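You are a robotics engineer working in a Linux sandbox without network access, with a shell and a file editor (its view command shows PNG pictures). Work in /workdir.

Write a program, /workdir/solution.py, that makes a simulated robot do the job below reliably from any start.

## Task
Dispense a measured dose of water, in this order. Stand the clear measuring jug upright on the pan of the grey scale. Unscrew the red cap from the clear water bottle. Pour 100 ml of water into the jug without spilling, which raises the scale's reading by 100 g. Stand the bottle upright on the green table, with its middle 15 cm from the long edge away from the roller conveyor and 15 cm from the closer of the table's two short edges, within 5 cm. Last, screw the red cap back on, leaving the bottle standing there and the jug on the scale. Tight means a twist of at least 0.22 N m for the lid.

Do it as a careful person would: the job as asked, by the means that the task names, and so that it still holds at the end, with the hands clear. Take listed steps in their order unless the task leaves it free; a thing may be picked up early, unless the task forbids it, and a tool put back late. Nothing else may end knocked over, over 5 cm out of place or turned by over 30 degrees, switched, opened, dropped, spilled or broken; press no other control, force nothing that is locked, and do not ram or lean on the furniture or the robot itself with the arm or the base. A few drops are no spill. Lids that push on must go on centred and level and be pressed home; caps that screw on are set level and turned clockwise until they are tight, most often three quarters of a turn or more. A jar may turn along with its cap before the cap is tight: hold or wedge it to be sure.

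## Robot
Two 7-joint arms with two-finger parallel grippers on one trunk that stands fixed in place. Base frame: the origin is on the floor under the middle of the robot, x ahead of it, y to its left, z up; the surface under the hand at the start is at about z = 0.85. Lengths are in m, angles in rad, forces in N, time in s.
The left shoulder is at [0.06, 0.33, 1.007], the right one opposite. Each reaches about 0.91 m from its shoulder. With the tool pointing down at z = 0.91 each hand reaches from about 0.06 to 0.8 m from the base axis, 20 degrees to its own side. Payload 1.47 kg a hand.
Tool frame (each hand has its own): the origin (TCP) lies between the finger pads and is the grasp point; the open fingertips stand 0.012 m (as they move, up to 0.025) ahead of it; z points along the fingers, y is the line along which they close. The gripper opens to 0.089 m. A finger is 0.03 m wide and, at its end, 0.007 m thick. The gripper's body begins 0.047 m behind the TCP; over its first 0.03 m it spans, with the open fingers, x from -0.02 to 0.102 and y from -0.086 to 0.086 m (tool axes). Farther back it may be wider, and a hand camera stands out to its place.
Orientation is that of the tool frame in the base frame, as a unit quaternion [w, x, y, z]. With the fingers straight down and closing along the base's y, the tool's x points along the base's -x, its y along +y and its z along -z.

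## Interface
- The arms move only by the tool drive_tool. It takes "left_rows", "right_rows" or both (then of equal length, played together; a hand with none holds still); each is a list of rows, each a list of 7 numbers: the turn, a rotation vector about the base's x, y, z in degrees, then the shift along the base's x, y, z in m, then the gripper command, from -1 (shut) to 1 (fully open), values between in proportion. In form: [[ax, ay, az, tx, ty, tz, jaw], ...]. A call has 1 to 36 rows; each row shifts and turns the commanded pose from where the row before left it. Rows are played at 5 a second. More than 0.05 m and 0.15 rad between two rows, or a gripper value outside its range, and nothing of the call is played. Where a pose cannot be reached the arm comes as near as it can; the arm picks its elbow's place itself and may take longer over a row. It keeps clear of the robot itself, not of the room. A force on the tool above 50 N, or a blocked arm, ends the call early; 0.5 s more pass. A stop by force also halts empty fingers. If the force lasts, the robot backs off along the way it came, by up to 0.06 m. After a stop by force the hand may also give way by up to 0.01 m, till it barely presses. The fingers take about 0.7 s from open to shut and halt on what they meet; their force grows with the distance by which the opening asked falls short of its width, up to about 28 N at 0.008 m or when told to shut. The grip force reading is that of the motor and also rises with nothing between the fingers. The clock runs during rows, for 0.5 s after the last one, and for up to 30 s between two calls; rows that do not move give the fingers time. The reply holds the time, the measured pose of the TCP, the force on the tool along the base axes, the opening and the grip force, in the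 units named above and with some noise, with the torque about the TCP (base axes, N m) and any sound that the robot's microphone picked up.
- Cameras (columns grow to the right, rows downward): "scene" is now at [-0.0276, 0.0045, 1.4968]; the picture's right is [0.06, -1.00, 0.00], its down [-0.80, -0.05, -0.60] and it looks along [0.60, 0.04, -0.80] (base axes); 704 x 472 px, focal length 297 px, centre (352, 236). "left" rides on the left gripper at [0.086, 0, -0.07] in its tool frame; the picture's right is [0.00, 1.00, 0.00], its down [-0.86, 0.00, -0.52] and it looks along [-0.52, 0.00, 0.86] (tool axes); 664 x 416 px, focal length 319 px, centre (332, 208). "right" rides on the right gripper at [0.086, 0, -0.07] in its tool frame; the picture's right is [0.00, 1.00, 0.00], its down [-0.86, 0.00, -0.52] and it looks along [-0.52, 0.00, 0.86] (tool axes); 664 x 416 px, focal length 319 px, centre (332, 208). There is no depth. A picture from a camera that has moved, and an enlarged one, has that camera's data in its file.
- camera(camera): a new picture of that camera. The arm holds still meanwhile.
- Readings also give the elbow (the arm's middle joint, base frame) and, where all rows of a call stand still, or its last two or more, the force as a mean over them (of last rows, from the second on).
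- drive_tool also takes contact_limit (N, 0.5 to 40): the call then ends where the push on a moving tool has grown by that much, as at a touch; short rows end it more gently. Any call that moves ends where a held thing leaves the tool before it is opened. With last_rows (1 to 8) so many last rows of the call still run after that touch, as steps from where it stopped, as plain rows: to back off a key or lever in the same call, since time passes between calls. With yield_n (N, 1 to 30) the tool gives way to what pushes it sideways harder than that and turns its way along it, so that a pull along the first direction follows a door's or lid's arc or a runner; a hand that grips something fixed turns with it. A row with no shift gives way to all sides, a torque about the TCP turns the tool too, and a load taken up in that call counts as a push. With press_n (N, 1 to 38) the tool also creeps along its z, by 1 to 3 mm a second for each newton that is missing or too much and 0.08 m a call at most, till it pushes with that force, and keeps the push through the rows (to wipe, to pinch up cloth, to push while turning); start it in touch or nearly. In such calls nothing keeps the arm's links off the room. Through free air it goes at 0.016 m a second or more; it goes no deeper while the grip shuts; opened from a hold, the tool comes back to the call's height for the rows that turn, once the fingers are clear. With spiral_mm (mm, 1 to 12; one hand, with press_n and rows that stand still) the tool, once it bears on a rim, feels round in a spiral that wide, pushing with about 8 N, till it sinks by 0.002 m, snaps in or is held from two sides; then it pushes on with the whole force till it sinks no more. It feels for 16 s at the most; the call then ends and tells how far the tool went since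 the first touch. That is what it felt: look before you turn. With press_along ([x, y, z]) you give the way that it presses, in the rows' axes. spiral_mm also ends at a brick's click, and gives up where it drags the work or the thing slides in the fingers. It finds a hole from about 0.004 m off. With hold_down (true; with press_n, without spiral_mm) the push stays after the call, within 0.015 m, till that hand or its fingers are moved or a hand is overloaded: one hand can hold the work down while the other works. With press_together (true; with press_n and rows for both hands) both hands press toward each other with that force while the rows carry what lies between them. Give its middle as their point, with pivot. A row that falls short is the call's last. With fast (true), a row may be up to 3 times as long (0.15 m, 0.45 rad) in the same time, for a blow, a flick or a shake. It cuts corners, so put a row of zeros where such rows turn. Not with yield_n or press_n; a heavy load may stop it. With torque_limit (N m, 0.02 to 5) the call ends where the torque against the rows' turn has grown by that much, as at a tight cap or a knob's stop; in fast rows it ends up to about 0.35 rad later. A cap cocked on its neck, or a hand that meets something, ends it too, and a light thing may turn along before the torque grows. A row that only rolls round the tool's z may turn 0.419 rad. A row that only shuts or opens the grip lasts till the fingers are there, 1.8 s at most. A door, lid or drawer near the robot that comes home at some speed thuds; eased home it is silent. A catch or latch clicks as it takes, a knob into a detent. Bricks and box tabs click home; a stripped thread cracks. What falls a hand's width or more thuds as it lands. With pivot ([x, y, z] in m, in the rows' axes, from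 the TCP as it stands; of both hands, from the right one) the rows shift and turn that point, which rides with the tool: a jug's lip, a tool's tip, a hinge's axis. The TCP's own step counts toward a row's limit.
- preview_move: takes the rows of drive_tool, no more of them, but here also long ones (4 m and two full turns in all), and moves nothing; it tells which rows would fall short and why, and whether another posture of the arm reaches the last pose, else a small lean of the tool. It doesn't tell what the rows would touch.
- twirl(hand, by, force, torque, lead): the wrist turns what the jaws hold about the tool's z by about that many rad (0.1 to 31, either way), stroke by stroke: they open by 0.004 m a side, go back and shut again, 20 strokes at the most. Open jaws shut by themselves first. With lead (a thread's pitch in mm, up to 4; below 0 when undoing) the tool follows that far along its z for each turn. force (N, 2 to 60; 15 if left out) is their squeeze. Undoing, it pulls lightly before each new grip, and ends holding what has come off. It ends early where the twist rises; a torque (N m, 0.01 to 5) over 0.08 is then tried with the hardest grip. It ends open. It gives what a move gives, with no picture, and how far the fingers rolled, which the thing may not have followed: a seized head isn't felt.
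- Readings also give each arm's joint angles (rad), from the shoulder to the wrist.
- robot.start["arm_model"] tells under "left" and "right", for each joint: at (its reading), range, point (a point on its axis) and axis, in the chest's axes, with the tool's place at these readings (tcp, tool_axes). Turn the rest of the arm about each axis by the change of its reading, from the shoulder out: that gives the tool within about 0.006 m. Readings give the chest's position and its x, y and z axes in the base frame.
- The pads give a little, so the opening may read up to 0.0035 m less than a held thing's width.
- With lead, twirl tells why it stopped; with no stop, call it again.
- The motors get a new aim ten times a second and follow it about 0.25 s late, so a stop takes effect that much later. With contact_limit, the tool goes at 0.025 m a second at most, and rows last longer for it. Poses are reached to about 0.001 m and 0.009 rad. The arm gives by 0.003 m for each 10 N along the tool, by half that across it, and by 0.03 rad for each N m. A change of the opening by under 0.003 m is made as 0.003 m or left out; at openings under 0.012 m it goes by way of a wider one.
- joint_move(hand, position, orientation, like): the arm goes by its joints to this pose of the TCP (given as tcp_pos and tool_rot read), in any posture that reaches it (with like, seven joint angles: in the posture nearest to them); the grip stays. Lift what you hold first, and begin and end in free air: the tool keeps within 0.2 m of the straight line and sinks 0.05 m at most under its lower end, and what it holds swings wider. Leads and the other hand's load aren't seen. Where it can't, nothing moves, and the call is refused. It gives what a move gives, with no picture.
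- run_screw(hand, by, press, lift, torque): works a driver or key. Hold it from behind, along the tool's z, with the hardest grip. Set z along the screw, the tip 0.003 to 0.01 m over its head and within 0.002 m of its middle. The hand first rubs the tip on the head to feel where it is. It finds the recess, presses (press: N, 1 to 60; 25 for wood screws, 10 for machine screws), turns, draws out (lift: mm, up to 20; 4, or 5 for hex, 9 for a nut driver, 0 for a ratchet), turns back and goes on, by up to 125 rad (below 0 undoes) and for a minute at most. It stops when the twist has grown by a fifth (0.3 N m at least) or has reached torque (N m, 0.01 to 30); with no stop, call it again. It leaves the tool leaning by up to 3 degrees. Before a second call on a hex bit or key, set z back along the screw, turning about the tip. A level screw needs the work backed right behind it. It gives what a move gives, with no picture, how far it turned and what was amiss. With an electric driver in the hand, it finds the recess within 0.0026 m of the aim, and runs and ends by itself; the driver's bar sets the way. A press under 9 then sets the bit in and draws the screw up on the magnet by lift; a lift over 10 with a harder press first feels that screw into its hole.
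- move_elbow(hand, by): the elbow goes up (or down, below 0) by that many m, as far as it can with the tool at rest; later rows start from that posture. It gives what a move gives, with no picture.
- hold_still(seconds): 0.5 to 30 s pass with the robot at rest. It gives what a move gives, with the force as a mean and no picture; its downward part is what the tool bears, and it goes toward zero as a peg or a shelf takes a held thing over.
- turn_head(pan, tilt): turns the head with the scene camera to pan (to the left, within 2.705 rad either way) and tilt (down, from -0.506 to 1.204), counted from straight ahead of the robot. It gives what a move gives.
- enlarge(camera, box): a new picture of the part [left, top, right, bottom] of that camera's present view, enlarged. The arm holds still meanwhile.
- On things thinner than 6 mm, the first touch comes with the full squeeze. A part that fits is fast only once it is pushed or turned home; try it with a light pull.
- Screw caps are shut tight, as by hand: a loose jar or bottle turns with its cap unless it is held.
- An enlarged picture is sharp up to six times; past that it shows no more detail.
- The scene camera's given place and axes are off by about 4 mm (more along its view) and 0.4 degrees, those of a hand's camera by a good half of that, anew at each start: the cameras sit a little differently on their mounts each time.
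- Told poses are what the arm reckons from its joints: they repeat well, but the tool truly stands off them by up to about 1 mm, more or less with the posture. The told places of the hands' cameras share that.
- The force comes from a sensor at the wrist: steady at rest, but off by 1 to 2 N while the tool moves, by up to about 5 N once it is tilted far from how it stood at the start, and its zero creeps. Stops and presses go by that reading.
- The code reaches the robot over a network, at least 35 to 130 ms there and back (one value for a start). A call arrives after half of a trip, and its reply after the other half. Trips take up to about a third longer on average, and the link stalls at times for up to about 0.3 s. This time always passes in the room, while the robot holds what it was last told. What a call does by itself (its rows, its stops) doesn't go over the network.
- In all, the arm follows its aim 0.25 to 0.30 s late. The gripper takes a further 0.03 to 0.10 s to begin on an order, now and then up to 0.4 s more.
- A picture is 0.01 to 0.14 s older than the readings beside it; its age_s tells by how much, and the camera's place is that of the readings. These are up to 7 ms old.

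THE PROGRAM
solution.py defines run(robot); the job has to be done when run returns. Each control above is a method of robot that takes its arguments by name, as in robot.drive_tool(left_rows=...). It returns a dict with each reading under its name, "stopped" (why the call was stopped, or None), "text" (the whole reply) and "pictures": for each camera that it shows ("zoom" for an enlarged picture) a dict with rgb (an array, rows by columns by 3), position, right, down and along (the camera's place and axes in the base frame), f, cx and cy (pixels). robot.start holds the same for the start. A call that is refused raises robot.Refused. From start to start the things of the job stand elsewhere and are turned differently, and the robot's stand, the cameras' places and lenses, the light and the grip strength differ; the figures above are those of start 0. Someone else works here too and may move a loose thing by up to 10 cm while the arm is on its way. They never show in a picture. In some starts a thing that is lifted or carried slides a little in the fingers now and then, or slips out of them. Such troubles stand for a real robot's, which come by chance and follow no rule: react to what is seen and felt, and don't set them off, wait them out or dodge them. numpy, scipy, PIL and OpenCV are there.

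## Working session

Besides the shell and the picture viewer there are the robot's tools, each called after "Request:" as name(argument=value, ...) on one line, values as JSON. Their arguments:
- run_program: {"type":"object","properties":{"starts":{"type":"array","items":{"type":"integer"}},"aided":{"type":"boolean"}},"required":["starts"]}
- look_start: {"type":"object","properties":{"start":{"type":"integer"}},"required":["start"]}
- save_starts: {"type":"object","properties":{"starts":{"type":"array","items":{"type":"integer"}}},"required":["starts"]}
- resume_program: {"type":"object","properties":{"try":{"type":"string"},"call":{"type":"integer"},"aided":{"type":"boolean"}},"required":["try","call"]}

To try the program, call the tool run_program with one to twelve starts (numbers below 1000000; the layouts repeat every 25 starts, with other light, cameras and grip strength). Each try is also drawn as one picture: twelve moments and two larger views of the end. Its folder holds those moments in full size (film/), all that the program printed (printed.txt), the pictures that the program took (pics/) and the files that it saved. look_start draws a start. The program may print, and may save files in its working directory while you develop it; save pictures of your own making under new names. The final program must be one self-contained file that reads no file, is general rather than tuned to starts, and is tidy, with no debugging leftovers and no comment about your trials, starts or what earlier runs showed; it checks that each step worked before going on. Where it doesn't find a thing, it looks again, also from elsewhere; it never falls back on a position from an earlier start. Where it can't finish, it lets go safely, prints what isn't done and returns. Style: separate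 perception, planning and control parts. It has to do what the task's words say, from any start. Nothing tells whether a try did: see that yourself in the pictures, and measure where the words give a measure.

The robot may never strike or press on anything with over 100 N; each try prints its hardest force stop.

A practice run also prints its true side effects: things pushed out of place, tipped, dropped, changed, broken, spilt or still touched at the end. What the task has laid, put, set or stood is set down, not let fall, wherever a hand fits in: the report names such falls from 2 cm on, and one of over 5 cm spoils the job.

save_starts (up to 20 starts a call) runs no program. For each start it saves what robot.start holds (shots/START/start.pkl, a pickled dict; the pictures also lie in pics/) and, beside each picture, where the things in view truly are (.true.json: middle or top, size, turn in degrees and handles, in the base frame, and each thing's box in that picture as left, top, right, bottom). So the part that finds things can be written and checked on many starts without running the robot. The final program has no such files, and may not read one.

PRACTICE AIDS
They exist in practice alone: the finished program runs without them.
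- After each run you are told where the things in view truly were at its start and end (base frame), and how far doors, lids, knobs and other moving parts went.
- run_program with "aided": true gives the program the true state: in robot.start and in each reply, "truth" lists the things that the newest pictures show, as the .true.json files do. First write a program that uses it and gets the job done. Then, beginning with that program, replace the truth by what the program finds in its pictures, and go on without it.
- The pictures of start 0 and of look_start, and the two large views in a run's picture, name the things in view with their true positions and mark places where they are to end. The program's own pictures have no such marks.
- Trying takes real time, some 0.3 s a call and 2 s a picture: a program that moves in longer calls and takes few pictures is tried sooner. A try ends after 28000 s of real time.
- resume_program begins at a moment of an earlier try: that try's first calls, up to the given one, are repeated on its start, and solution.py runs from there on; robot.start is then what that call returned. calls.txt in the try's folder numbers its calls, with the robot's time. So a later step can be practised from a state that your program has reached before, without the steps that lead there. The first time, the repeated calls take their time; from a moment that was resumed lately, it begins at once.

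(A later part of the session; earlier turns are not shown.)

```bash
cd /workdir; cat dev/parts/11_red.py dev/parts/12_display.py dev/parts/21_doser.py
```

```text
# ---- Red parts: the cap, and the band that it leaves on the neck ---------------------

def turned_shape(profile):
    """Points all over a shape of revolution, from its pairs of height and radius."""
    return np.concatenate([circle(radius, z, 72) for z, radius in profile])


CAP_SHAPE = turned_shape(CAP_PROFILE)
BAND_SHAPE = turned_shape(BAND_PROFILE)
CAPPED_SHAPE = np.r_[CAP_SHAPE + CAP_SEAT * UP, BAND_SHAPE]
COMPASS = circle(1.0, 0.0, 48)[:, :2]


def red_patches(view):
    """The pixels of each connected red patch, without the dim glow that it casts."""
    r, g, b = cv2.GaussianBlur(view.rgb, (0, 0), 0.7).transpose(2, 0, 1)
    excess = r - np.maximum(g, b) - np.abs(g - b)
    mask = (excess > 0.17 * (r + 25.0)).astype(np.uint8)
    count, labels, stats, _ = cv2.connectedComponentsWithStats(mask)
    patches = []
    for label in range(1, count):
        left, top, width, height, area = stats[label]
        if area >= 8:
            rows, columns = np.nonzero(labels[top:top + height, left:left + width] == label)
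            strength = excess[rows + top, columns + left]
            pixels = np.c_[columns + left, rows + top].astype(float)
            patches.append(pixels[strength > 0.5 * np.median(strength)])
    return patches


def pixels_near(view, patches, point, reach):
    """All patches whose middle lies within reach, in m, of a point's place in the view."""
    limit = reach * view.f / max(float(view.depth(point)), 0.02)
    near = [patch for patch in patches
            if np.linalg.norm(patch.mean(axis=0) - view.project(point)) < limit]
    return np.concatenate(near + [np.zeros((0, 2))])


def lower_side(view, point, least):
    """The directions in a picture that have at least that share of the way down at a point."""
    downward = unit(view.project(point - 0.01 * UP) - view.project(point))
    return COMPASS[COMPASS @ downward > least]


def border_misfit(view, pixels, centre, directions=COMPASS):
    """A function of a convex shape's points: how much further than a patch they reach.

    It gives a value for each direction, in units of what a good fit may leave.
    """
    metres = float(view.depth(centre)) / view.f
    reach = (pixels @ directions.T).max(axis=0) + 0.3
    weight = metres / (0.0005 + 0.6 * metres)
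    return lambda points: weight * ((view.project(points) @ directions.T).max(axis=0) - reach)


def robust_fit(misfit, start):
    """The values that leave the least misfit; None unless most of it is under one."""
    start = least_squares(misfit, start, x_scale="jac", max_nfev=20).x
    result = least_squares(misfit, start, loss="cauchy", f_scale=0.5, x_scale="jac", max_nfev=40)
    return result.x if np.percentile(np.abs(result.fun), 70) < 1.0 else None


def fit_on_level(view, pixels, shape, z, directions=COMPASS):
    """The origin of a shape that stands at height z; None if the patch isn't that shape."""
    middle = shape.mean(axis=0)
    guess = view.on_level(pixels.mean(axis=0), z + middle[2])
    misfit = border_misfit(view, pixels, guess, directions)
    found = robust_fit(lambda place: misfit(shape - middle + place), guess)
    if found is None:
        return None
    on_level = view.on_level(view.project(found), z + middle[2])
    size_ratio = view.depth(found) / view.depth(on_level)
    return on_level - middle if abs(size_ratio - 1.0) < 0.15 else None


def inside(area, place):
    return area[0][0] < place[0] < area[0][1] and area[1][0] < place[1] < area[1][1]


def find_bottle(view, area, capped):
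    """The bottle's foot, found by its cap or by the band on its open neck; None if unseen."""
    shape = CAPPED_SHAPE if capped else BAND_SHAPE
    level = TABLE_Z + shape[:, 2].mean()
    patches = []
    for patch in sorted(red_patches(view), key=len, reverse=True):
        middle = view.on_level(patch.mean(axis=0), level)
        depth = float(view.depth(middle))
        is_thin = len(patch) < (0.022 * view.f / depth) ** 2
        if depth > 0.04 and (capped or is_thin):
            patches.append((patch, middle))
    for _, middle in [(patch, middle) for patch, middle in patches if inside(area, middle)][:12]:
        pixels = pixels_near(view, [patch for patch, _ in patches], middle, 0.026)
        unhidden = COMPASS if capped else lower_side(view, middle, -0.15)
        foot = fit_on_level(view, pixels, shape, TABLE_Z, unhidden) if len(pixels) > 20 else None
        if foot is not None:
            return foot
    return None


def bottle_slide(view, bottle):
    """How far a tipped bottle's band lies off its expected place, in the bottle's frame.

    Between the pads it can't have moved along its y.  None if the band isn't seen.
    """
    band = bottle.apply(BAND_SHAPE.mean(axis=0))
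    along = unit(view.project(band + 0.01 * bottle.R[:, 2]) - view.project(band))
    for patch in sorted(red_patches(view), key=len, reverse=True):
        across = patch @ [along[1], -along[0]]
        ends = patch[[np.argmin(across), np.argmax(across)]]
        width = np.ptp(across) * view.depth(band) / view.f
        ways = np.c_[bottle.R[:, 0], bottle.R[:, 2], -view.ray(ends.mean(axis=0))]
        x, z, _ = np.linalg.solve(ways, view.position - band)
        if abs(width - 2 * CAP_RADIUS) < 0.007 and np.hypot(x, z) < 0.07:
            return np.array([x, 0.0, z])
    return None


def find_loose_cap(view, area):
    """The foot of a cap that stands on the table; None if there is none."""
    for patch in sorted(red_patches(view), key=len, reverse=True):
        if len(patch) > 20 and inside(area, view.on_level(patch.mean(axis=0), TABLE_Z)):
            foot = fit_on_level(view, patch, CAP_SHAPE, TABLE_Z)
            if foot is not None:
                return foot
    return None


def find_held_cap(views, expected):
    """The pose of a cap that has slid in the fingers, by its lower edge; None if unseen.

    The views have to look at it from different sides.
    """
    points = expected.apply(CAP_SHAPE)
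    middle = points.mean(axis=0)
    misfits = []
    for view in views:
        near = [patch for patch in red_patches(view)
                if len(pixels_near(view, [patch], middle, 0.03))]
        if not near:
            return None
        misfits.append(border_misfit(view, max(near, key=len), middle,
                                     lower_side(view, middle, 0.6)))
    slide = robust_fit(lambda shift: np.concatenate([each(points + shift) for each in misfits]),
                       np.zeros(3))
    return None if slide is None else expected.shifted(slide)


def cap_rise(view, foot):
    """How far the cap on a bottle stands over its shut height; None if it isn't there, level."""
    middle = foot + CAPPED_SHAPE.mean(axis=0)
    pixels = pixels_near(view, red_patches(view), middle, 0.035)
    if len(pixels) < 20:
        return None
    misfit = border_misfit(view, pixels, middle)

    def shape(values):
        x, y, rise = values
        return foot + [x, y, 0.0] + np.r_[CAP_SHAPE + (CAP_SEAT + rise) * UP, BAND_SHAPE]

    values = robust_fit(lambda values: misfit(shape(values)), np.zeros(3))
    return None if values is None else float(values[2])

# ---- The scale's display -------------------------------------------------------------

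GLYPH_SIZE = (7, 10)            # columns and rows of ink levels from 0 to 9
GLYPHS = [
    "0389830188489149303945920296691019669101965920296493049418858810389830",
    "0278400388850044384000038400003840000384000038400003840023586325888886",
    "0478840387578347203850000485000288100388300388200187100058755536888886",
    "0478740387478336103840000483003784000368710000285571028648747840478750",
    "0005970002998000678800392880185088058108808644884888899800008800000870",
    "3888883495333149300005956520598898334204960000297451039659758931588740",
    "0278840188579239401315923310687898169515956920196493029618847930279840",
    "6888896355569600005820002950000781000395000069200018800002960000385000",
    "0588851486269458303953851593058885027646836820286681028748525951578851",
    "0489720397488169203946910296595159618987860133295131049329758810488720",
]
DISPLAY_STEP = 0.0002


def display_ink(view, scale):
    """The display, seen straight and upright, as ink from 0 to 1; None if it isn't seen."""
    rows, columns = np.meshgrid(np.arange(-0.034, 0.034, DISPLAY_STEP),
                                np.arange(-0.052, 0.052, DISPLAY_STEP), indexing="ij")
    points = scale.apply(DISPLAY_CENTRE + np.dstack([rows, columns, np.zeros_like(rows)]))
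    image = view.sample(view.rgb, points)
    r, g, b = cv2.GaussianBlur(image, (0, 0), 2.0).transpose(2, 0, 1)
    height, width = (np.array(DISPLAY_SIZE) / DISPLAY_STEP).astype(int)
    glow = np.clip(2 * g - r - b, -10.0, 40.0) * (g > 0.7 * np.percentile(g, 80))
    sums = cv2.matchTemplate(np.float32(glow), np.ones((height, width), np.float32),
                             cv2.TM_CCORR)
    top, left = np.unravel_index(np.argmax(sums), sums.shape)
    grey = image[top + 2:top + height - 6, left + 8:left + width - 8].mean(axis=2)
    paper, black = np.percentile(grey, 70), np.percentile(grey, 1)
    return np.clip((paper - grey) / (paper - black), 0, 1) if black < 0.65 * paper else None


def glyph_boxes(ink):
    """Left, top, width and height of each character, from left to right."""
    _, _, stats, _ = cv2.connectedComponentsWithStats((ink > 0.55).astype(np.uint8))
    boxes = []
    for left, top, width, height, _ in sorted(map(tuple, stats[1:])):
        if 0.011 < height * DISPLAY_STEP < 0.018:
            count = max(1, round(width / height / 0.75))
            boxes += [(left + k * width / count, top, width / count, height)
                      for k in range(count)]
    return boxes


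def glyph_image(ink, box):
    left, top, width, height = box
    patch = cv2.getRectSubPix(ink, (round(0.75 * height), int(height)),
                              (left + (width - 1) / 2, top + (height - 1) / 2))
    return cv2.resize(patch, GLYPH_SIZE, interpolation=cv2.INTER_AREA).ravel()


def read_display(view, scale):
    """The grams on the display; None unless all of it reads cleanly."""
    ink = display_ink(view, scale)
    boxes = [] if ink is None else glyph_boxes(ink)
    if not 2 <= len(boxes) <= 5:
        return None
    digits, unit_sign = boxes[:-1], boxes[-1]
    off_centre = (digits[0][0] + unit_sign[0] + unit_sign[2] - ink.shape[1]) / 2 * DISPLAY_STEP
    if unit_sign[1] < digits[-1][1] + 0.12 * digits[-1][3] or abs(off_centre) > 0.003:
        return None
    patterns = np.array([[int(level) for level in glyph] for glyph in GLYPHS], float)
    grams = 0
    for box in digits:
        likeness = np.corrcoef(glyph_image(ink, box), patterns)[0, 1:]
        if not likeness.max() > 0.85:
            return None
        grams = 10 * grams + int(np.argmax(likeness))
    return grams


class Doser:
    """Chooses the tilt and the length of each dash of water from the scale's readings.

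    Only a reading at rest can be trusted, so the water comes in dashes, and each is too
    short to give more than what is missing.
    """

    TILTS = np.radians(np.arange(50.0, 106.0, 2.0))
    KEPT = water_kept(TILTS)
    PAUSE = np.radians(3.0)     # tipping back by this much stops the flow

    def __init__(self, water, missing):
        self.missing = missing
        # The wrist weighs only roughly, so begin well short of where water should come.
        self.kept = water + 110.0

    @property
    def is_done(self):
        return self.missing <= 1

    @property
    def tilt(self):
        return float(np.interp(-self.kept, -self.KEPT, self.TILTS))

    @property
    def seconds(self):
        return float(np.clip(self.missing / 8.0, 0.4, 3.0))

    def note(self, missing):
        """Take in what is missing after a dash, and tip further if the flow was weak."""
        flow, self.missing = (self.missing - missing) / self.seconds, missing
        if flow < np.clip(missing / 8.0, 1.5, 6.0):
            self.kept -= np.clip(0.35 * missing, 6.0, 35.0)
```

```bash
cd /workdir; sed -n 1,330p dev/parts/20_planning.py
```

```text
# ======================================================================================
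# Planning
# ======================================================================================

CRUISE_Z = 1.17                 # a hand above this height clears all that is on the table
JUG_LIFT, BOTTLE_LIFT = 0.04, 0.025     # how high they are carried over the table
EXIT_PULLS = (0.0, 0.05, 0.1, -0.05, 0.15, 0.2)     # towards the shoulder, on the way up
FULL_OPENING = 0.089
PINCH_OPENING, PINCH_STANDOFF = 0.042, 0.06     # at the jug's rim
BOTTLE_GRIP_HEIGHT, BOTTLE_GRIP_PITCH = 0.115, np.radians(6.0)
CAP_OPENING = 0.06
CAP_GRIP_HEIGHT = 0.030         # of the TCP over the cap's lower edge
# Heights of the right hand over its place on the shut cap: to look, and to come and go.
SIGHTING_HEIGHT, HOVER_HEIGHT = 0.06, 0.11


def tool_rotation(heading, pitch, roll=0.0):
    """Fingers towards a heading and pitched down; without roll the camera is on top."""
    along = np.cos(pitch) * heading_vector(heading) - np.sin(pitch) * UP
    camera_side = np.sin(pitch) * heading_vector(heading) + np.cos(pitch) * UP
    return np.c_[camera_side, np.cross(along, camera_side), along] @ turn(UP, roll)


def backed_off(tool, distance):
    return tool.shifted(-distance * tool.R[:, 2])


def in_steps(waypoints, step, turn_step):
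    """The poses after the first along straight moves between waypoints, in small steps."""
    poses = []
    for start, end in zip(waypoints, waypoints[1:]):
        distance, angle = start.gap(end)
        count = int(np.ceil(max(distance / step, angle / turn_step, 1.0)))
        poses += [start.towards(end, (k + 1) / count) for k in range(count)]
    return poses


# ---- Arms and obstacles --------------------------------------------------------------

class ArmModel:
    """One arm's kinematics, as the robot tells them."""

    JOINT_MARGIN, WRIST_REACH = 0.15, 0.638
    SEEDS = [(0.5, 0.0, 0.0, 1.5, 0.0, 1.3, roll) for roll in (0.0, 2.0, -2.0)]
    SIDEWAYS_SEEDS = [(1.1, -0.4, -0.1, 2.2, -1.7, 0.8, -1.4)]

    def __init__(self, model, chest):
        self.readings = np.array(model["at"], float)
        self.limits = np.array(model["range"], float) + [self.JOINT_MARGIN, -self.JOINT_MARGIN]
        self.points = chest.apply(model["point"])
        self.axes = unit(np.array(model["axis"], float)) @ chest.R.T
        tool_axes = Rotation.from_matrix(np.array(model["tool_axes"]).T).as_matrix()
        self.tool = chest @ Pose(np.array(model["tcp"], float), tool_axes)
        self.shoulder = self.points[0]
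        self.side = float(np.sign(self.shoulder[1]))
        other_shoulder = standing(self.shoulder * [1.0, -1.0, 1.0], 0.0)
        self.rest_of_robot = [Solid(chest, (-0.5, -0.2, -1.0), (-0.11, 0.2, 0.7)),
                              cylinder(other_shoulder, 0.12, 0.0, 1.4)]

    def heading_to(self, place):
        return heading_of(place - self.shoulder)

    def inward(self, place):
        """The level direction from a place to the shoulder."""
        return -heading_vector(self.heading_to(place))

    def forward(self, joints):
        """The tool's pose, and a point and the axis of each joint."""
        moved, points, axes = Pose(np.zeros(3), np.eye(3)), [], []
        for point, axis, angle in zip(self.points, self.axes, joints - self.readings):
            points.append(moved.p + moved.R @ point)
            axes.append(moved.R @ axis)
            moved = moved.turned(axes[-1], angle, points[-1])
        return moved @ self.tool, np.array(points), np.array(axes)

    def inverse(self, target, seed, iterations=12):
        """Joint angles near a seed that reach a pose with ease; None if there are none."""
        joints = np.array(seed, float)
        for _ in range(iterations):
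            tool, points, axes = self.forward(joints)
            error = np.r_[target.p - tool.p, 0.3 * rotation_vector(target.R @ tool.R.T)]
            if np.linalg.norm(error) < 0.001:
                stretch = np.linalg.norm(points[5] - self.shoulder)
                return joints if stretch < self.WRIST_REACH else None
            jacobian = np.r_[np.cross(axes, tool.p - points).T, 0.3 * axes.T]
            change = jacobian.T @ np.linalg.solve(jacobian @ jacobian.T + 1e-4 * np.eye(6), error)
            joints = np.clip(joints + change / max(1.0, np.abs(change).max() / 0.4), *self.limits.T)
        return None

    def posture(self, target, seeds=None):
        for seed in seeds or self.SEEDS:
            joints = self.inverse(target, seed, iterations=40)
            if joints is not None:
                return joints
        return None

    def follow(self, joints, poses):
        """The joint angles at each of a row of close poses; None if one is out of reach."""
        postures = []
        for pose in poses:
            joints = self.inverse(pose, joints)
            if joints is None:
                return None
            postures.append(joints)
        return postures

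    def spheres(self, postures):
        """Rows of x, y, z and radius that cover the forearm in each posture."""
        shares = np.linspace(0.0, 1.0, 7)[:, None]
        joints = [self.forward(posture)[1] for posture in postures]
        centres = np.concatenate([at[3] + shares * (at[5] - at[3]) for at in joints])
        return np.c_[centres, np.full(len(centres), 0.06)]


def hand_spheres(tools, opening):
    """Rows of x, y, z and radius that cover the hand and its camera at each tool pose."""
    half = opening / 2
    rows = [(0, 0, -0.11, 0.045), (0, 0, -0.15, 0.042), (0, 0, -0.19, 0.045),
            (0, 0, -0.24, 0.05), (-0.045, 0, -0.12, 0.026), (0.05, 0, -0.09, 0.025),
            (0.092, 0, -0.08, 0.022)]
    for side in (1, -1):
        rows += [(0, side * (half + 0.003), 0.005, 0.017), (0, side * (half + 0.01), -0.03, 0.018),
                 (0, side * (half + 0.021), -0.065, 0.024), (0, side * 0.025, -0.072, 0.026)]
    return placed_spheres(tools, np.array(rows))


def placed_spheres(poses, spheres):
    return np.concatenate([np.c_[pose.apply(spheres[:, :3]), spheres[:, 3]] for pose in poses])


def as_spheres(points, radius):
    return np.c_[points, np.full(len(points), radius)]


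JUG_SPHERES = as_spheres(np.r_[
    turned_shape([(z, JUG_FOOT_RADIUS + JUG_FLARE * z) for z in (0.0, 0.07, JUG_HEIGHT)])[::4],
    [(HANDLE_REACH, 0.0, z) for z in (0.04, 0.08, 0.125)], [(-0.07, 0.0, JUG_HEIGHT)]], 0.004)
BOTTLE_SPHERES = as_spheres(turned_shape(
    [(z, np.interp(z, *BOTTLE_PROFILE.T)) for z in np.linspace(0, BOTTLE_HEIGHT, 10)])[::6], 0.002)


@dataclass
class Solid:
    """A box, or a cylinder about z, between two corners in a frame."""
    frame: Pose
    low: tuple
    high: tuple
    is_round: bool = False

    def distance(self, points):
        middle, half = np.add(self.high, self.low) / 2, np.subtract(self.high, self.low) / 2
        beyond = np.abs(self.frame.inverse().apply(points) - middle)
        if self.is_round:
            beyond = np.c_[np.hypot(beyond[:, 0], beyond[:, 1]), beyond[:, 2]]
            half = half[1:]
        beyond = beyond - half
        return np.linalg.norm(np.maximum(beyond, 0), axis=1) + np.minimum(beyond.max(axis=1), 0)


def cylinder(frame, radius, low, high):
    return Solid(frame, (-radius, -radius, low), (radius, radius, high), is_round=True)


def clearance(spheres, solids):
    return min(float((solid.distance(spheres[:, :3]) - spheres[:, 3]).min()) for solid in solids)


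def passing_cost(gap):
    """The cost of passing something at a distance; infinite where it would touch."""
    return np.inf if gap < 0.004 else 60.0 * max(0.0, 0.035 - gap)


def crowding(spheres, solids):
    return sum(passing_cost(clearance(spheres, [solid])) for solid in solids)


@dataclass
class Scene:
    """Where things were last seen."""
    table: Pose
    scale: Pose = None
    jug: Pose = None
    bottle: Pose = None
    capped: bool = True

    @property
    def work_area(self):
        x, y, _ = self.table.p
        return (x - 0.01, x + WORK_DEPTH), (y - 0.01, y + WORK_WIDTH)

    @property
    def pan(self):
        return self.scale.apply(PAN_CENTRE)

    @property
    def goal(self):
        return self.table.apply([GOAL_INSET, GOAL_INSET, 0.0])

    @property
    def jug_is_on_pan(self):
        return self.jug.tilt < 0.1 and flat_distance(self.jug.p, self.pan) < 0.025

    @property
    def bottle_is_in_place(self):
        return flat_distance(self.bottle.p, self.goal) < 0.025

    def distance_to_scale(self, place):
        return float(self.scale_solid().distance([[place[0], place[1], TABLE_Z + 0.01]])[0])

    def level_at(self, place):
        """The height of what a thing stands on there: the scale or the table."""
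        return self.pan[2] if self.distance_to_scale(place) < 0.0 else TABLE_Z

    def have_room_for_jug(self, places, lying):
        """Whether the jug's middle can be over each place: on the table, in no other thing."""
        solids = self.equipment() + self.bottle_solids() + [self.scale_solid()] * lying
        room = np.min([solid.distance(places + 0.01 * UP) for solid in solids], axis=0)
        return (room > 0.03) & (self.table.inverse().apply(places)[:, :2].min(axis=1) > 0.02)

    def equipment(self):
        return [Solid(self.table, low, high) for low, high in EQUIPMENT_ZONES]

    def scale_solid(self):
        x, y, _ = np.array(SCALE_SIZE) / 2
        return Solid(self.scale, (-x, -y, 0.0), (x, y, 0.021))

    def surfaces(self):
        return [Solid(self.table, (0.0, 0.0, -0.8), (1.0, 2.0, 0.0)),
                Solid(self.table, *CLUTTER_ZONE), self.scale_solid()]

    def jug_solids(self):
        return [cylinder(self.jug, JUG_RIM_RADIUS, 0.0, JUG_HEIGHT),
                Solid(self.jug, (-0.072, -0.012, 0.125), (0.0, 0.012, JUG_HEIGHT)),
                Solid(self.jug, (0.0, -0.011, 0.035), (HANDLE_REACH + 0.006, 0.011, 0.137))]

    def bottle_solids(self):
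        return [cylinder(self.bottle, BOTTLE_RADIUS, 0.0, 0.19),
                cylinder(self.bottle, 0.025, 0.19, CAP_SEAT + CAP_LENGTH)]


@dataclass
class Route:
    """Waypoints of a tool, with the joint angles at the first and the last."""
    waypoints: list
    first_joints: np.ndarray
    last_joints: np.ndarray
    cost: float

    def backwards(self):
        return Route(self.waypoints[::-1], self.last_joints, self.first_joints, self.cost)


def checked_route(arm, joints, waypoints, opening, solids):
    """The route from the given joint angles on; None where it is blocked or out of reach."""
    poses = [waypoints[0]] + in_steps(waypoints, 0.03, 0.2)
    cost = crowding(hand_spheres(poses, opening), solids)
    postures = arm.follow(joints, poses) if np.isfinite(cost) else None
    if postures is None:
        return None
    cost += crowding(arm.spheres(postures), solids + arm.rest_of_robot)
    return Route(waypoints, postures[0], postures[-1], cost) if np.isfinite(cost) else None


def cheapest(candidates, patience=4):
    """The cheapest of the first few candidates that exist; None if none does."""
    found = itertools.islice((item for item in candidates if item is not None), patience)
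    return min(found, key=lambda item: item.cost, default=None)


def rise_to_cruise(tool, opening):
    spheres = hand_spheres([tool], opening)
    return max(0.0, CRUISE_Z - (spheres[:, 2] - spheres[:, 3]).min())


def exit_waypoints(arm, tool, distance, opening, pull):
    """From a grasp back along the fingers, then up, and by pull towards the shoulder."""
    clear = backed_off(tool, min(distance, rise_to_cruise(tool, opening)))
    rise = rise_to_cruise(clear, opening) * UP
    return [tool, clear, clear.shifted(rise + pull * arm.inward(clear.p))]


def way_out(arm, joints, tool, distance, opening, solids):
    """A route from a grasp to the cruising height; None if there is none."""
    exits = (exit_waypoints(arm, tool, distance, opening, pull) for pull in EXIT_PULLS[:4])
    return cheapest((checked_route(arm, joints, way, opening, solids) for way in exits), 1)


def way_up(arm, joints, tool, opening, scene):
    """Waypoints to the cruising height from anywhere: straight up, or else back first."""
    distance = BOTTLE_STANDOFF if opening > 0.07 else PINCH_STANDOFF
    things = scene.jug_solids() + scene.bottle_solids()
    route = (way_out(arm, joints, tool, 0.0, opening, scene.equipment() + things)
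             or way_out(arm, joints, tool, distance, opening, scene.equipment()))
    if route:
        return route.waypoints
    exits = [exit_waypoints(arm, tool, distance, opening, pull) for pull in EXIT_PULLS]
    return next((way for way in exits if arm.posture(way[-1], [joints]) is not None), exits[2])


def detours(start, end):
    """Polylines from one place to another, the shorter ones first."""
    across = heading_vector(heading_of(end - start) + np.pi / 2)
    yield [start, end]
    for offset in (0.05, -0.05, 0.1, -0.1, 0.16, -0.16, 0.22, -0.22):
        for share in (0.5, 0.1, 0.9):
            yield [start, start + share * (end - start) + offset * across, end]


@dataclass
class Load:
    """A carried thing: its spheres, the opening that holds it and the height to carry it at."""
    spheres: np.ndarray
    opening: float
    lift: float

    @property
    def middle(self):
        return self.spheres[:, 2].max() / 2 * UP


JUG_LOAD = Load(JUG_SPHERES, PINCH_OPENING, JUG_LIFT)
BOTTLE_LOAD = Load(BOTTLE_SPHERES, 2 * BOTTLE_RADIUS, BOTTLE_LIFT)


def carried_poses(load, start, end, line):
    """A load's poses from start to end, its middle along a line, low over the table."""
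    lengths = np.r_[0.0, np.cumsum([flat_distance(a, b) + 1e-6 for a, b in zip(line, line[1:])])]
    poses = []
    for share in np.union1d(np.linspace(0.0, 1.0, 9), lengths / lengths[-1]):
```

```bash
cd /workdir; sed -n 331,622p dev/parts/20_planning.py
```

```text
        rotation = start.towards(end, share).R
        place = [np.interp(share * lengths[-1], lengths, axis) for axis in np.transpose(line)]
        foot = np.array(place) - rotation @ load.middle
        foot[2] = TABLE_Z + load.lift - (load.spheres[:, :3] @ rotation[2]).min()
        poses.append(Pose(foot, rotation))
    return poses


def carry_route(arm, joints, load, grip, start, end, surfaces, obstacles):
    """The tool's route that lifts a load, takes it round obstacles and holds it over end."""
    near = min(0.02, clearance(placed_spheres([start, end], load.spheres), obstacles) - 0.002)

    def along(line):
        poses = carried_poses(load, start, end, line)
        gap = clearance(placed_spheres(poses, load.spheres), obstacles)
        route = gap > near and checked_route(arm, joints, [pose @ grip for pose in [start] + poses],
                                             load.opening, surfaces + obstacles)
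        if not route:
            return None
        route.cost += passing_cost(max(gap, 0.005)) + 2.0 * sum(map(flat_distance, line, line[1:]))
        return route

    return cheapest(map(along, detours(start.apply(load.middle), end.apply(load.middle))))


# ---- The jug -------------------------------------------------------------------------

def jug_pinch(azimuth, lean, facing):
    """The tool's pose in the jug's frame with one finger inside the wall and one outside.

    The camera looks round the rim one way or the other, and the hand leans back from it.
    """
    outward = heading_vector(azimuth)
    height = JUG_HEIGHT - np.interp(lean, np.radians([25, 40, 55]), [0.023, 0.012, 0.002])
    place = (JUG_FOOT_RADIUS + JUG_FLARE * height - 0.001) * outward + height * UP
    flare = turn(heading_vector(azimuth + np.pi / 2), np.arctan(JUG_FLARE))
    return Pose(place, flare @ tool_rotation(azimuth + facing * np.pi / 2, np.pi / 2 - lean))


def places_on_pan(arm, scene, grip):
    """Poses of the jug on the pan that keep its handle off the display and the pouring side.

    Those come first at which the hand points away from its shoulder.
    """
    yaws = scene.scale.yaw + np.radians(np.r_[np.arange(60, 121, 15), np.arange(-135, -59, 15)])
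    reach = arm.heading_to(scene.pan)
    yaws = sorted(yaws, key=lambda yaw: abs(wrap(yaw + grip.yaw - reach)))
    return [standing(scene.pan, scene.pan[2], yaw) for yaw in yaws[:5]]


def places_on_table(arm, scene, grip):
    """Free poses near a lying jug to stand it up in, the hand pointing away from its shoulder."""
    solids = [scene.scale_solid(), Solid(scene.table, *CLUTTER_ZONE)]
    solids += scene.equipment() + scene.bottle_solids()
    middle = scene.jug.apply(JUG_LOAD.middle)
    places = [middle] + [middle + shift for radius in (0.05, 0.1) for shift in circle(radius, 0, 8)]
    places = [place for place in places if scene.table.inverse().apply(place)[:2].min() > 0.08]
    poses = [standing(place, TABLE_Z, arm.heading_to(place) - grip.yaw + swing)
             for place in places for swing in (0.0, 0.6, -0.6)]
    return [pose for pose in poses
            if clearance(placed_spheres([pose], JUG_SPHERES), solids) > 0.03][:9]


def jug_delivery(arm, joints, scene, grip, short=0.0):
    """The route that holds the gripped jug over the pan; one that lay, upright over the table.

    It ends by short nearer to the shoulder than the middle of the pan.
    """
    surfaces, obstacles = scene.surfaces(), scene.equipment() + scene.bottle_solids()

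    def to(end):
        down = arm.posture(end @ grip)
        if down is None or not way_out(arm, down, end @ grip, PINCH_STANDOFF, PINCH_OPENING,
                                       obstacles):
            return None
        route = carry_route(arm, joints, JUG_LOAD, grip, scene.jug, end, surfaces, obstacles)
        if route:
            route.cost += 0.2 * scene.jug.gap(end)[1]
        return route

    places = places_on_pan if scene.jug.tilt < 0.5 else places_on_table
    return cheapest((to(end.shifted(short * arm.inward(end.p)))
                     for end in places(arm, scene, grip)), patience=2)


@dataclass
class JugGrasp:
    side: str
    grip: Pose
    approach: Route
    cost: float


def plan_jug_grasp(arms, scene):
    """A pinch on the jug's rim, clear of spout and handle, from which it can be delivered."""
    solids = scene.surfaces() + scene.equipment() + scene.bottle_solids()
    is_upright = scene.jug.tilt < 0.5
    leans = np.radians([10, 25, 40] if is_upright else [25, 40, 55])
    standoff = PINCH_STANDOFF if is_upright else 0.09      # to come down well before its mouth
    options = []
    for side, degrees, way, lean, facing in itertools.product(
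            arms, range(45, 136, 15), (1, -1), leans, (1, -1)):
        grip = jug_pinch(way * np.radians(degrees), lean, facing)
        tool = scene.jug @ grip
        spheres = hand_spheres([tool, backed_off(tool, standoff)], PINCH_OPENING)
        wrist = backed_off(tool, 0.25).p - arms[side].shoulder
        swing = abs(wrap(tool.yaw - heading_of(wrist)))
        cost = (crowding(spheres, solids) + 4.0 * abs(np.linalg.norm(wrist) - 0.45)
                + 0.3 * swing + abs(lean - np.radians(22)) + 0.002 * abs(degrees - 90)
                + 3.0 * max(0.0, tool.R[2, 2] + 0.7))
        if np.isfinite(cost):
            options.append((cost, side, grip))

    def grasp(option):
        cost, side, grip = option
        arm, tool = arms[side], scene.jug @ grip
        joints = arm.posture(tool)
        leave = joints is not None and way_out(arm, joints, tool, standoff, PINCH_OPENING, solids)
        carry = leave and jug_delivery(arm, joints, scene, grip)
        if not carry:
            return None
        return JugGrasp(side, grip, leave.backwards(), cost + leave.cost + carry.cost)

    return cheapest(map(grasp, sorted(options, key=lambda option: option[0])))


# ---- The bottle ----------------------------------------------------------------------

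# The tool in the frame of the held bottle, whose x is the way that the fingers point.  The
# camera hangs below, which leaves the room over the cap to the other hand.
BOTTLE_GRIP = Pose(BOTTLE_GRIP_HEIGHT * UP, tool_rotation(0.0, BOTTLE_GRIP_PITCH, np.pi))
LIP = np.array([0.0, MOUTH_RADIUS, BOTTLE_HEIGHT])      # the bottle is tipped to its left
BOTTLE_STANDOFF = 0.10
MAX_TILT = np.radians(104.0)
POURER_SPHERES = np.r_[hand_spheres([BOTTLE_GRIP], 2 * BOTTLE_RADIUS), BOTTLE_SPHERES,
                       [(0.0, np.interp(z, *BOTTLE_PROFILE.T), z, 0.0)
                        for z in np.linspace(0.0, BOTTLE_HEIGHT, 120)]]


def plan_bottle_grasp(arm, scene):
    """The approach to a grasp round the bottle's body.

    It begins in a roomy place, where the arm can take up the posture that pouring needs.
    """
    solids = scene.surfaces() + scene.equipment() + scene.jug_solids()
    reach = arm.heading_to(scene.bottle.p)
    ready = standing((0.45, 0.0), CRUISE_Z, np.radians(-10.0)) @ BOTTLE_GRIP
    joints = arm.posture(ready, arm.SIDEWAYS_SEEDS)

    def approach(degrees, standoff):
        tool = standing(scene.bottle.p, TABLE_Z, reach + np.radians(degrees)) @ BOTTLE_GRIP
        way = [ready] + exit_waypoints(arm, tool, standoff, FULL_OPENING, 0.0)[::-1]
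        route = checked_route(arm, joints, way, FULL_OPENING, solids)
        if route:
            route.cost += 0.005 * abs(degrees - 30)
        return route

    return cheapest(approach(degrees, standoff) for standoff in (BOTTLE_STANDOFF, 0.07)
                    for degrees in (30, 40, 22, 50, 60, 70, 14, 80, 90, 5))


def bottle_route(arm, joints, scene, grip, start, end):
    """The route that carries the upright bottle to a pose over end."""
    return carry_route(arm, joints, BOTTLE_LOAD, grip, start, end, scene.surfaces(),
                       scene.equipment() + scene.jug_solids() + [scene.scale_solid()])


def plan_bottle_move(arm, joints, scene, grip, bottle, places):
    """The route that holds the bottle over one of some places, with room to let go there."""

    def to(place, degrees):
        end = standing(place, TABLE_Z, arm.heading_to(place) + np.radians(degrees))
        route = bottle_route(arm, joints, scene, grip, bottle, end)
        leave = route and way_out(arm, route.last_joints, route.waypoints[-1], BOTTLE_STANDOFF,
                                  FULL_OPENING, scene.jug_solids())
        return route if leave else None

    return cheapest((to(place, degrees) for place in places for degrees in (30, 22, 40, 14, 50)),
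                    patience=1)


def pouring_pose(jug, heading, tilt):
    """The bottle's pose at a tilt: its lip comes in over the jug, the rest clears the rim."""
    rotation = turn(UP, heading) @ turn((-1.0, 0.0, 0.0), tilt)
    past_rim = np.interp(tilt, np.radians([0.0, 55.0]), [-0.11, 0.04])
    lip = (past_rim - JUG_RIM_RADIUS) * heading_vector(heading + np.pi / 2)
    spheres = placed_spheres([Pose(lip - rotation @ LIP, rotation)], POURER_SPHERES)
    undersides = spheres[:, 2] - spheres[:, 3]
    beside = np.hypot(spheres[:, 0], spheres[:, 1]) - spheres[:, 3] - JUG_RIM_RADIUS - 0.014
    over_jug = jug.p[2] + JUG_HEIGHT + 0.016 - (undersides + 4.0 * np.maximum(beside, 0.0)).min()
    over_table = TABLE_Z + BOTTLE_LIFT + 0.02 * min(1.0, tilt / 0.3) - undersides.min()
    return Pose(np.r_[jug.p[:2], max(over_jug, over_table)] + lip - rotation @ LIP, rotation)


def tilting_path(jug, heading, grip, start, end):
    """The tool's poses that take the bottle on from one tilt to another."""
    count = max(1, int(np.ceil(abs(end - start) / np.radians(3.4))))
    return [pouring_pose(jug, heading, tilt) @ grip
            for tilt in np.linspace(start, end, count + 1)[1:]]


def plan_pour(arm, joints, scene, grip, bottle):
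    """The heading to pour at, and the route that takes the bottle beside the jug."""
    solids = scene.surfaces() + scene.equipment() + scene.jug_solids()
    reach = arm.heading_to(scene.jug.p)
    for degrees in (14, 22, 6, 30, 38, -2):
        heading = reach + np.radians(degrees)
        route = bottle_route(arm, joints, scene, grip, bottle, pouring_pose(scene.jug, heading, 0))
        tilting = tilting_path(scene.jug, heading, grip, 0.0, MAX_TILT)
        if route and checked_route(arm, route.last_joints, tilting, BOTTLE_LOAD.opening, solids):
            return heading, route
    return None


def water_kept(tilts):
    """The grams of water that stay in the bottle at each tilt."""
    step = 0.002
    x, y, z = np.meshgrid(*[np.arange(-0.039, 0.04, step)] * 2, np.arange(0.003, BOTTLE_HEIGHT, step))
    within = np.hypot(x, y) < np.interp(z, *BOTTLE_PROFILE.T) - 0.001
    y, z = y[within] - LIP[1], z[within] - LIP[2]
    return np.array([np.clip(0.5 + (y * np.sin(tilt) - z * np.cos(tilt)) / step, 0, 1).sum()
                     for tilt in tilts]) * step ** 3 * 1e6


# ---- The cap -------------------------------------------------------------------------

# The tool in the frame of the cap, whose origin is the middle of its lower edge.
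CAP_GRIP = Pose(CAP_GRIP_HEIGHT * UP, tool_rotation(0.0, np.pi / 2))


def over_neck(foot, heading, height, grip=CAP_GRIP):
    """The tool's pose that has the cap level, at a height over its seat on the bottle."""
    return standing(foot, foot[2] + CAP_SEAT + height, heading) @ grip


def reaches_over(arm, place):
    """Whether the hand can work on the cap of a bottle that stands there."""
    return arm.posture(over_neck(place, arm.heading_to(place), HOVER_HEIGHT)) is not None


def watching_place(arm, foot):
    """The place nearest to a bottle's foot that the hand reaches over."""
    places = (foot + short * arm.inward(foot) for short in np.arange(0.0, 0.2, 0.02))
    return next((place for place in places if reaches_over(arm, place)), foot)


def spare_places(scene, solids):
    """Places on the right hand's side of the table, each with its distance from some solids."""
    places = scene.table.apply(level_grid((0.08, 0.33), (0.09, 0.31), 0.03, 0.0).reshape(-1, 3))
    return places, np.min([solid.distance(places + 0.01 * UP) for solid in solids], axis=0)


def bottle_places(arm, scene, near):
    """Free places for the bottle, other than its last, that the hand reaches over with ease."""
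    places, room = spare_places(scene, scene.jug_solids() + [scene.scale_solid()])
    places = sorted(places[room > BOTTLE_RADIUS + 0.03], key=lambda at: flat_distance(at, near))
    return (place for place in places if flat_distance(place, scene.goal) > 0.07
            and reaches_over(arm, place - 0.02 * arm.inward(place)))


def place_for_cap(scene):
    """A pose on the table, as far as can be from the things."""
    places, room = spare_places(
        scene, scene.jug_solids() + scene.bottle_solids() + [scene.scale_solid()])
    return standing(places[np.argmax(room)], TABLE_Z)


def plan_cap_grasp(arm, scene, cap):
    """The route down to a cap on the table, or to its place there."""
    solids = (scene.equipment() + scene.jug_solids() + scene.bottle_solids()
              + [scene.scale_solid()])
    reach = arm.heading_to(cap.p)

    def at_heading(degrees):
        tool = standing(cap.p, TABLE_Z, reach + np.radians(degrees)) @ CAP_GRIP
        joints = arm.posture(tool)
        leave = joints is not None and way_out(arm, joints, tool, PINCH_STANDOFF, CAP_OPENING, solids)
        return leave.backwards() if leave else None

    return cheapest(map(at_heading, (0, 30, -30, 60, -60, 90, -90, 135, -135)))


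def reading_poses(arm, scene, mount):
    """Tool poses, with joint angles, from which the hand's camera sees display and jug."""
    for back, aside, height, heading in ((0.12, 0.02, 0.5, 40), (0.18, 0.04, 0.5, 40),
                                         (0.05, 0.05, 0.48, 40), (0.22, 0.0, 0.5, 30)):
        rotation = tool_rotation(np.radians(heading), np.radians(55.0))
        camera = scene.scale.apply(np.add(PAN_CENTRE, (aside, back, height)))
        tool = Pose(camera - rotation @ mount, rotation)
        joints = arm.posture(tool)
        if joints is not None:
            yield tool, joints
```

```bash
cd /workdir; cat dev/parts/30_rig.py dev/parts/31_lookout.py
```

```text
# ======================================================================================
# Control
# ======================================================================================

HEAD_TILT = 0.85
ROWS_PER_SECOND = 5


class Camera:
    """One of the robot's cameras; carrier gives the pose of the tool that it rides on."""

    def __init__(self, rig, name, carrier=lambda: standing((0.0, 0.0), 0.0)):
        self.rig, self.name, self.carrier = rig, name, carrier
        self.correction = np.zeros(3)       # of its told place, in the carrier's frame
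        picture = rig.readings["pictures"][name]
        self.gains = white_balance(View(picture))
        self.remember(picture)

    def view_of(self, picture):
        view = View(picture, self.gains)
        view.position += self.carrier().R @ self.correction
        return view

    def remember(self, picture):
        view = self.view_of(picture)
        self.mounted = view.moved(self.carrier().inverse())
        return view

    def correct(self, error):
        """Allow for things having been seen off their true places by this much."""
        self.correction -= self.carrier().R.T @ error

    def look(self):
        return self.remember(self.rig.call("camera", camera=self.name)["pictures"][self.name])

    def zoom(self, centre, reach):
        """An enlarged view of all that lies within reach of a point, as far as it is in view."""
        view = self.mounted.moved(self.carrier())
        pixels = reach * view.f / max(float(view.depth(centre)), reach)
        low = np.clip(view.project(centre) - pixels, 0, view.size)
        high = np.clip(view.project(centre) + pixels + 1, 0, view.size)
        if (high - low).min() < 16:
            return self.look()
        reply = self.rig.call("enlarge", camera=self.name, box=[int(v) for v in (*low, *high)])
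        return self.view_of(reply["pictures"]["zoom"])


class Hand:
    """An arm with its gripper and camera."""

    WIDTHS = {"jug": (0.002, 0.016), "bottle": (0.066, 0.08), "cap": (0.03, 0.039)}

    def __init__(self, rig, side):
        self.rig, self.side = rig, side
        chest = Pose(np.array(rig.readings["chest position"], float),
                     np.array(rig.readings["chest axes"], float).T)
        self.arm = ArmModel(rig.readings["arm_model"][side], chest)
        self.camera = Camera(rig, side, lambda: self.pose)
        self.jaw = 1.0
        self.gripped = None     # the thing that the fingers were last shut on
        self.aim = None         # the commanded pose, where it is known
        self.empty_force = np.zeros(3)      # on the tool before it last gripped

    def reading(self, name):
        return np.array(self.rig.readings[f"{self.side}_{name}"], float)

    @property
    def pose(self):
        rotation = Rotation.from_quat(np.roll(self.reading("tool_rot"), -1))
        return Pose(self.reading("tcp_pos"), rotation.as_matrix())

    @property
    def joints(self):
        return self.reading("joint angles")

    @property
    def width(self):
        return float(self.reading("grip_width"))

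    @property
    def load(self):
        """The gripped thing, as long as the opening shows that it is still there."""
        low, high = self.WIDTHS.get(self.gripped, (0.0, 0.0))
        return self.gripped if low < self.width < high else None

    def check_load(self):
        if self.gripped != self.load:
            lost, self.gripped = self.gripped, None
            raise Setback(f"the {self.side} hand doesn't hold the {lost}")

    def resting_force(self, seconds=0.5):
        self.rig.wait(seconds)
        return self.reading("mean force")

    def drive(self, rows, **options):
        rows = [[float(value) for value in (*row, self.jaw)] for row in rows]
        return self.rig.call("drive_tool", **{f"{self.side}_rows": rows}, **options)["stopped"]

    def move(self, waypoints, step=0.03, turn_step=0.14, touch=None):
        """Go straight through the waypoints.  With touch, in N, stop at a contact and say so."""
        poses, self.aim = [self.aim or self.pose], None
        poses += in_steps(poses + list(waypoints), step, turn_step)
        rows = [np.r_[np.degrees(rotation_vector(b.R @ a.R.T)), b.p - a.p]
                for a, b in zip(poses, poses[1:])]
        options = {"contact_limit": touch} if touch else {}
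        for first in range(0, len(rows), 36):
            stopped = self.drive(rows[first:first + 36], **options)
            self.check_load()
            if stopped and touch and "as much as was asked" in stopped:
                return True
            if stopped:
                raise Setback(f"the {self.side} hand was {stopped}")
        distance, angle = self.pose.gap(poses[-1])
        if distance > 0.008 or angle > 0.08:
            raise Setback(f"the {self.side} hand fell short of its aim")
        self.aim = poses[-1]
        return False

    def lift(self, pose):
        """Raise the gripped thing to a pose; gives its weight."""
        self.move([pose], step=0.008)
        weight = float((self.empty_force - self.resting_force(1.0))[2])
        if weight < 0.8:
            raise Setback(f"the {self.load} doesn't hang on the {self.side} hand")
        return weight

    def carry(self, waypoints):
        """Take a lifted thing through the waypoints; False where it slips or meets something.

        Fingers that let a thing slip may catch it again, so the opening alone doesn't tell.
        """
        force = self.resting_force()
        for pose in waypoints:
            drift = 3.0 * self.pose.gap(pose)[1]        # of the reading, as the tool turns
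            if self.move([pose], step=0.012, turn_step=0.08, touch=3.0):
                return False
            before, force = force, self.resting_force()
            if np.linalg.norm(force - before) > 1.1 + drift:
                return False
        return True

    def feel_to(self, pose, step=0.005):
        """Go slowly to a pose that should be free to reach."""
        if self.move([pose], step=step, touch=4.0):
            raise Setback(f"the {self.side} hand met something")

    def feel_in(self):
        """Press lightly and feel round until what is held sinks onto its counterpart."""
        self.aim = None
        self.drive(np.zeros((5, 6)), press_n=6.0, spiral_mm=4.0)
        self.check_load()

    def settle_at(self, pose):
        """Go to a pose, and take out the error that is left once the arm is at rest."""
        self.move([pose])
        for _ in range(2):
            self.rig.wait(0.5)
            distance, angle = self.pose.gap(pose)
            if distance < 0.0004 and angle < 0.006:
                return
            self.aim = None
            self.move([pose])

    def jump(self, pose, joints=None):
        """Go by the joints to a pose in free air."""
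        joints = self.arm.posture(pose) if joints is None else joints
        if joints is None:
            raise Setback(f"the {self.side} hand doesn't reach that far")
        quaternion = np.roll(Rotation.from_matrix(pose.R).as_quat(), 1)
        request = {"hand": self.side, "position": pose.p.tolist(),
                   "orientation": quaternion.tolist(), "like": joints.tolist()}
        try:
            stopped = self.rig.call("joint_move", **request)["stopped"]
        except Setback:         # from part of the way there, it may find the rest
            self.move([self.pose.shifted(0.25 * (pose.p - self.pose.p))])
            stopped = self.rig.call("joint_move", **request)["stopped"]
        self.aim = None
        if stopped:
            raise Setback(f"the {self.side} arm was {stopped}")
        self.rig.wait(0.5)
        self.check_load()

    def open(self, opening=FULL_OPENING):
        self.jaw, self.gripped = 2.0 * min(opening / FULL_OPENING, 1.0) - 1.0, None
        self.drive(np.zeros((3, 6)))

    def grip(self, thing):
        self.empty_force = self.resting_force(1.0)
        self.jaw, self.gripped = -1.0, thing
        self.drive(np.zeros((4, 6)))
        self.check_load()

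    def twirl(self, **options):
        self.aim, self.gripped = None, None
        stopped = self.rig.call("twirl", hand=self.side, **options)["stopped"] or ""
        self.jaw = -1.0 if "still held" in stopped else 2.0 * self.width / FULL_OPENING - 1.0
        return stopped

    def unwind(self):
        """Roll the tool until the wrist's last joint is near the middle of its range."""
        pose, roll = self.pose, -self.joints[6]
        self.move([pose.turned(pose.R[:, 2], share * roll, pose.p) for share in (0.5, 1.0)])

    def park(self):
        """Go from the cruising height to the side, out of the head's view."""
        side = self.arm.side
        pose = Pose(np.array([0.28, 0.46 * side, 1.27]), tool_rotation(side * np.pi / 2, np.pi / 2))
        if self.pose.gap(pose)[0] > 0.01:
            self.jump(pose)


class Rig:
    """The robot, with its latest readings."""

    def __init__(self, robot):
        self.robot, self.readings = robot, dict(robot.start)
        self.head = Camera(self, "scene")
        self.hands = {side: Hand(self, side) for side in ("left", "right")}
        self.head_pan = None

    def call(self, control, **arguments):
        try:
            reply = getattr(self.robot, control)(**arguments)
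        except self.robot.Refused as refusal:
            raise Setback(f"{control} was refused: {refusal}") from refusal
        self.readings.update(reply)
        return reply

    def wait(self, seconds):
        self.call("hold_still", seconds=seconds)

    def turn_head(self, pan):
        if pan != self.head_pan:
            self.call("turn_head", pan=pan, tilt=HEAD_TILT)
            self.head_pan = pan
            self.head.look()


class Lookout:
    """Keeps the scene up to date, looking again and from elsewhere where need be."""

    SURE_JUG, SURE_SCALE = 0.43, 0.42      # the least match of an outline that is believed

    def __init__(self, rig):
        self.rig = rig
        self.scene = Scene(self.search("table", lambda camera: find_table(camera.look())))

    def search(self, name, see):
        """What see makes of the head's view; failing that, of other views."""
        for pan in (0.0, 0.3, -0.3):
            self.rig.turn_head(pan)
            found = see(self.rig.head)
            if found is not None:
                return found
        for hand in self.rig.hands.values():
            if hand.load is None and hand.pose.p[2] > CRUISE_Z:
                side = hand.arm.side
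                pose = Pose(np.array([0.36, 0.1 * side, 1.35]), tool_rotation(-0.4 * side, 0.7))
                hand.jump(pose)
                found = see(hand.camera)
                hand.park()
                if found is not None:
                    return found
        raise JobError(f"the {name} is nowhere to be seen")

    def see_scale(self, camera):
        if self.scene.scale:
            near = self.scene.scale.p
            found = find_scale([camera.zoom(near, 0.14)], square_around(near, 0.02))
            if found.quality > self.SURE_SCALE:
                return found.pose
        near = find_scale([camera.look()], self.scene.work_area).pose.p
        found = find_scale([camera.zoom(near, 0.14)], square_around(near, 0.02))
        return found.pose if found.quality > self.SURE_SCALE else None

    def see_jug_near(self, camera, jug, reach):
        view = camera.zoom(jug.apply(JUG_HEIGHT / 2 * UP), 0.11 + reach)
        found = refind_jug([view], jug, reach)
        z = self.scene.level_at(found.pose.p)
        if found.pose.tilt < 0.5 and abs(z - found.pose.p[2]) > 0.005:
            found = find_upright_jug([view], square_around(found.pose.p, 0.03), z)
        return found.pose if found.quality > self.SURE_JUG else None

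    def see_jug(self, camera):
        found = self.scene.jug and self.see_jug_near(camera, self.scene.jug, 0.03)
        if found:
            return found
        (front, back), (right, left) = self.scene.work_area
        can_stand, can_lie = (functools.partial(self.scene.have_room_for_jug, lying=lying)
                              for lying in (False, True))
        guesses = []
        for y in (left - 0.24, right + 0.2):
            views = [camera.zoom(np.array([front + 0.23, y, TABLE_Z + 0.05]), 0.27)]
            area = (front, back), (y - 0.24, y + 0.24)
            guesses += [find_upright_jug(views, area, TABLE_Z, can_stand),
                        find_lying_jug(views, area, can_lie)]
        return self.see_jug_near(camera, max(guesses, key=lambda guess: guess.quality).pose, 0.03)

    def see_bottle(self, camera):
        scene = self.scene
        if scene.bottle:
            view = camera.zoom(scene.bottle.p + CAP_SEAT * UP, 0.14)
            foot = find_bottle(view, square_around(scene.bottle.p, 0.14), scene.capped)
            if foot is not None:
                return standing(foot, TABLE_Z)
        foot = find_bottle(camera.look(), scene.work_area, scene.capped)
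        return None if foot is None else standing(foot, TABLE_Z)

    def sees_cap_on_bottle(self):
        foot = self.scene.bottle.p
        view = self.rig.head.zoom(foot + CAP_SEAT * UP, 0.06)
        return find_bottle(view, square_around(foot, 0.04), capped=True) is not None

    def see_loose_cap(self, camera):
        (front, back), (right, left) = area = self.scene.work_area
        for y in (right + 0.2, left - 0.24):
            foot = find_loose_cap(camera.zoom(np.array([(front + back) / 2, y, TABLE_Z]), 0.3), area)
            if foot is not None:
                return standing(foot, TABLE_Z)
        return None

    def update(self, *names):
        for name in names:
            setattr(self.scene, name, self.search(name, getattr(self, f"see_{name}")))

    def confirm(self, name):
        """Raise a setback if the head sees a thing away from where it was."""
        seen = getattr(self, f"see_{name}")(self.rig.head)
        if seen and flat_distance(seen.p, getattr(self.scene, name).p) > 0.02:
            setattr(self.scene, name, seen)
            raise Setback(f"the {name} has been moved")
```

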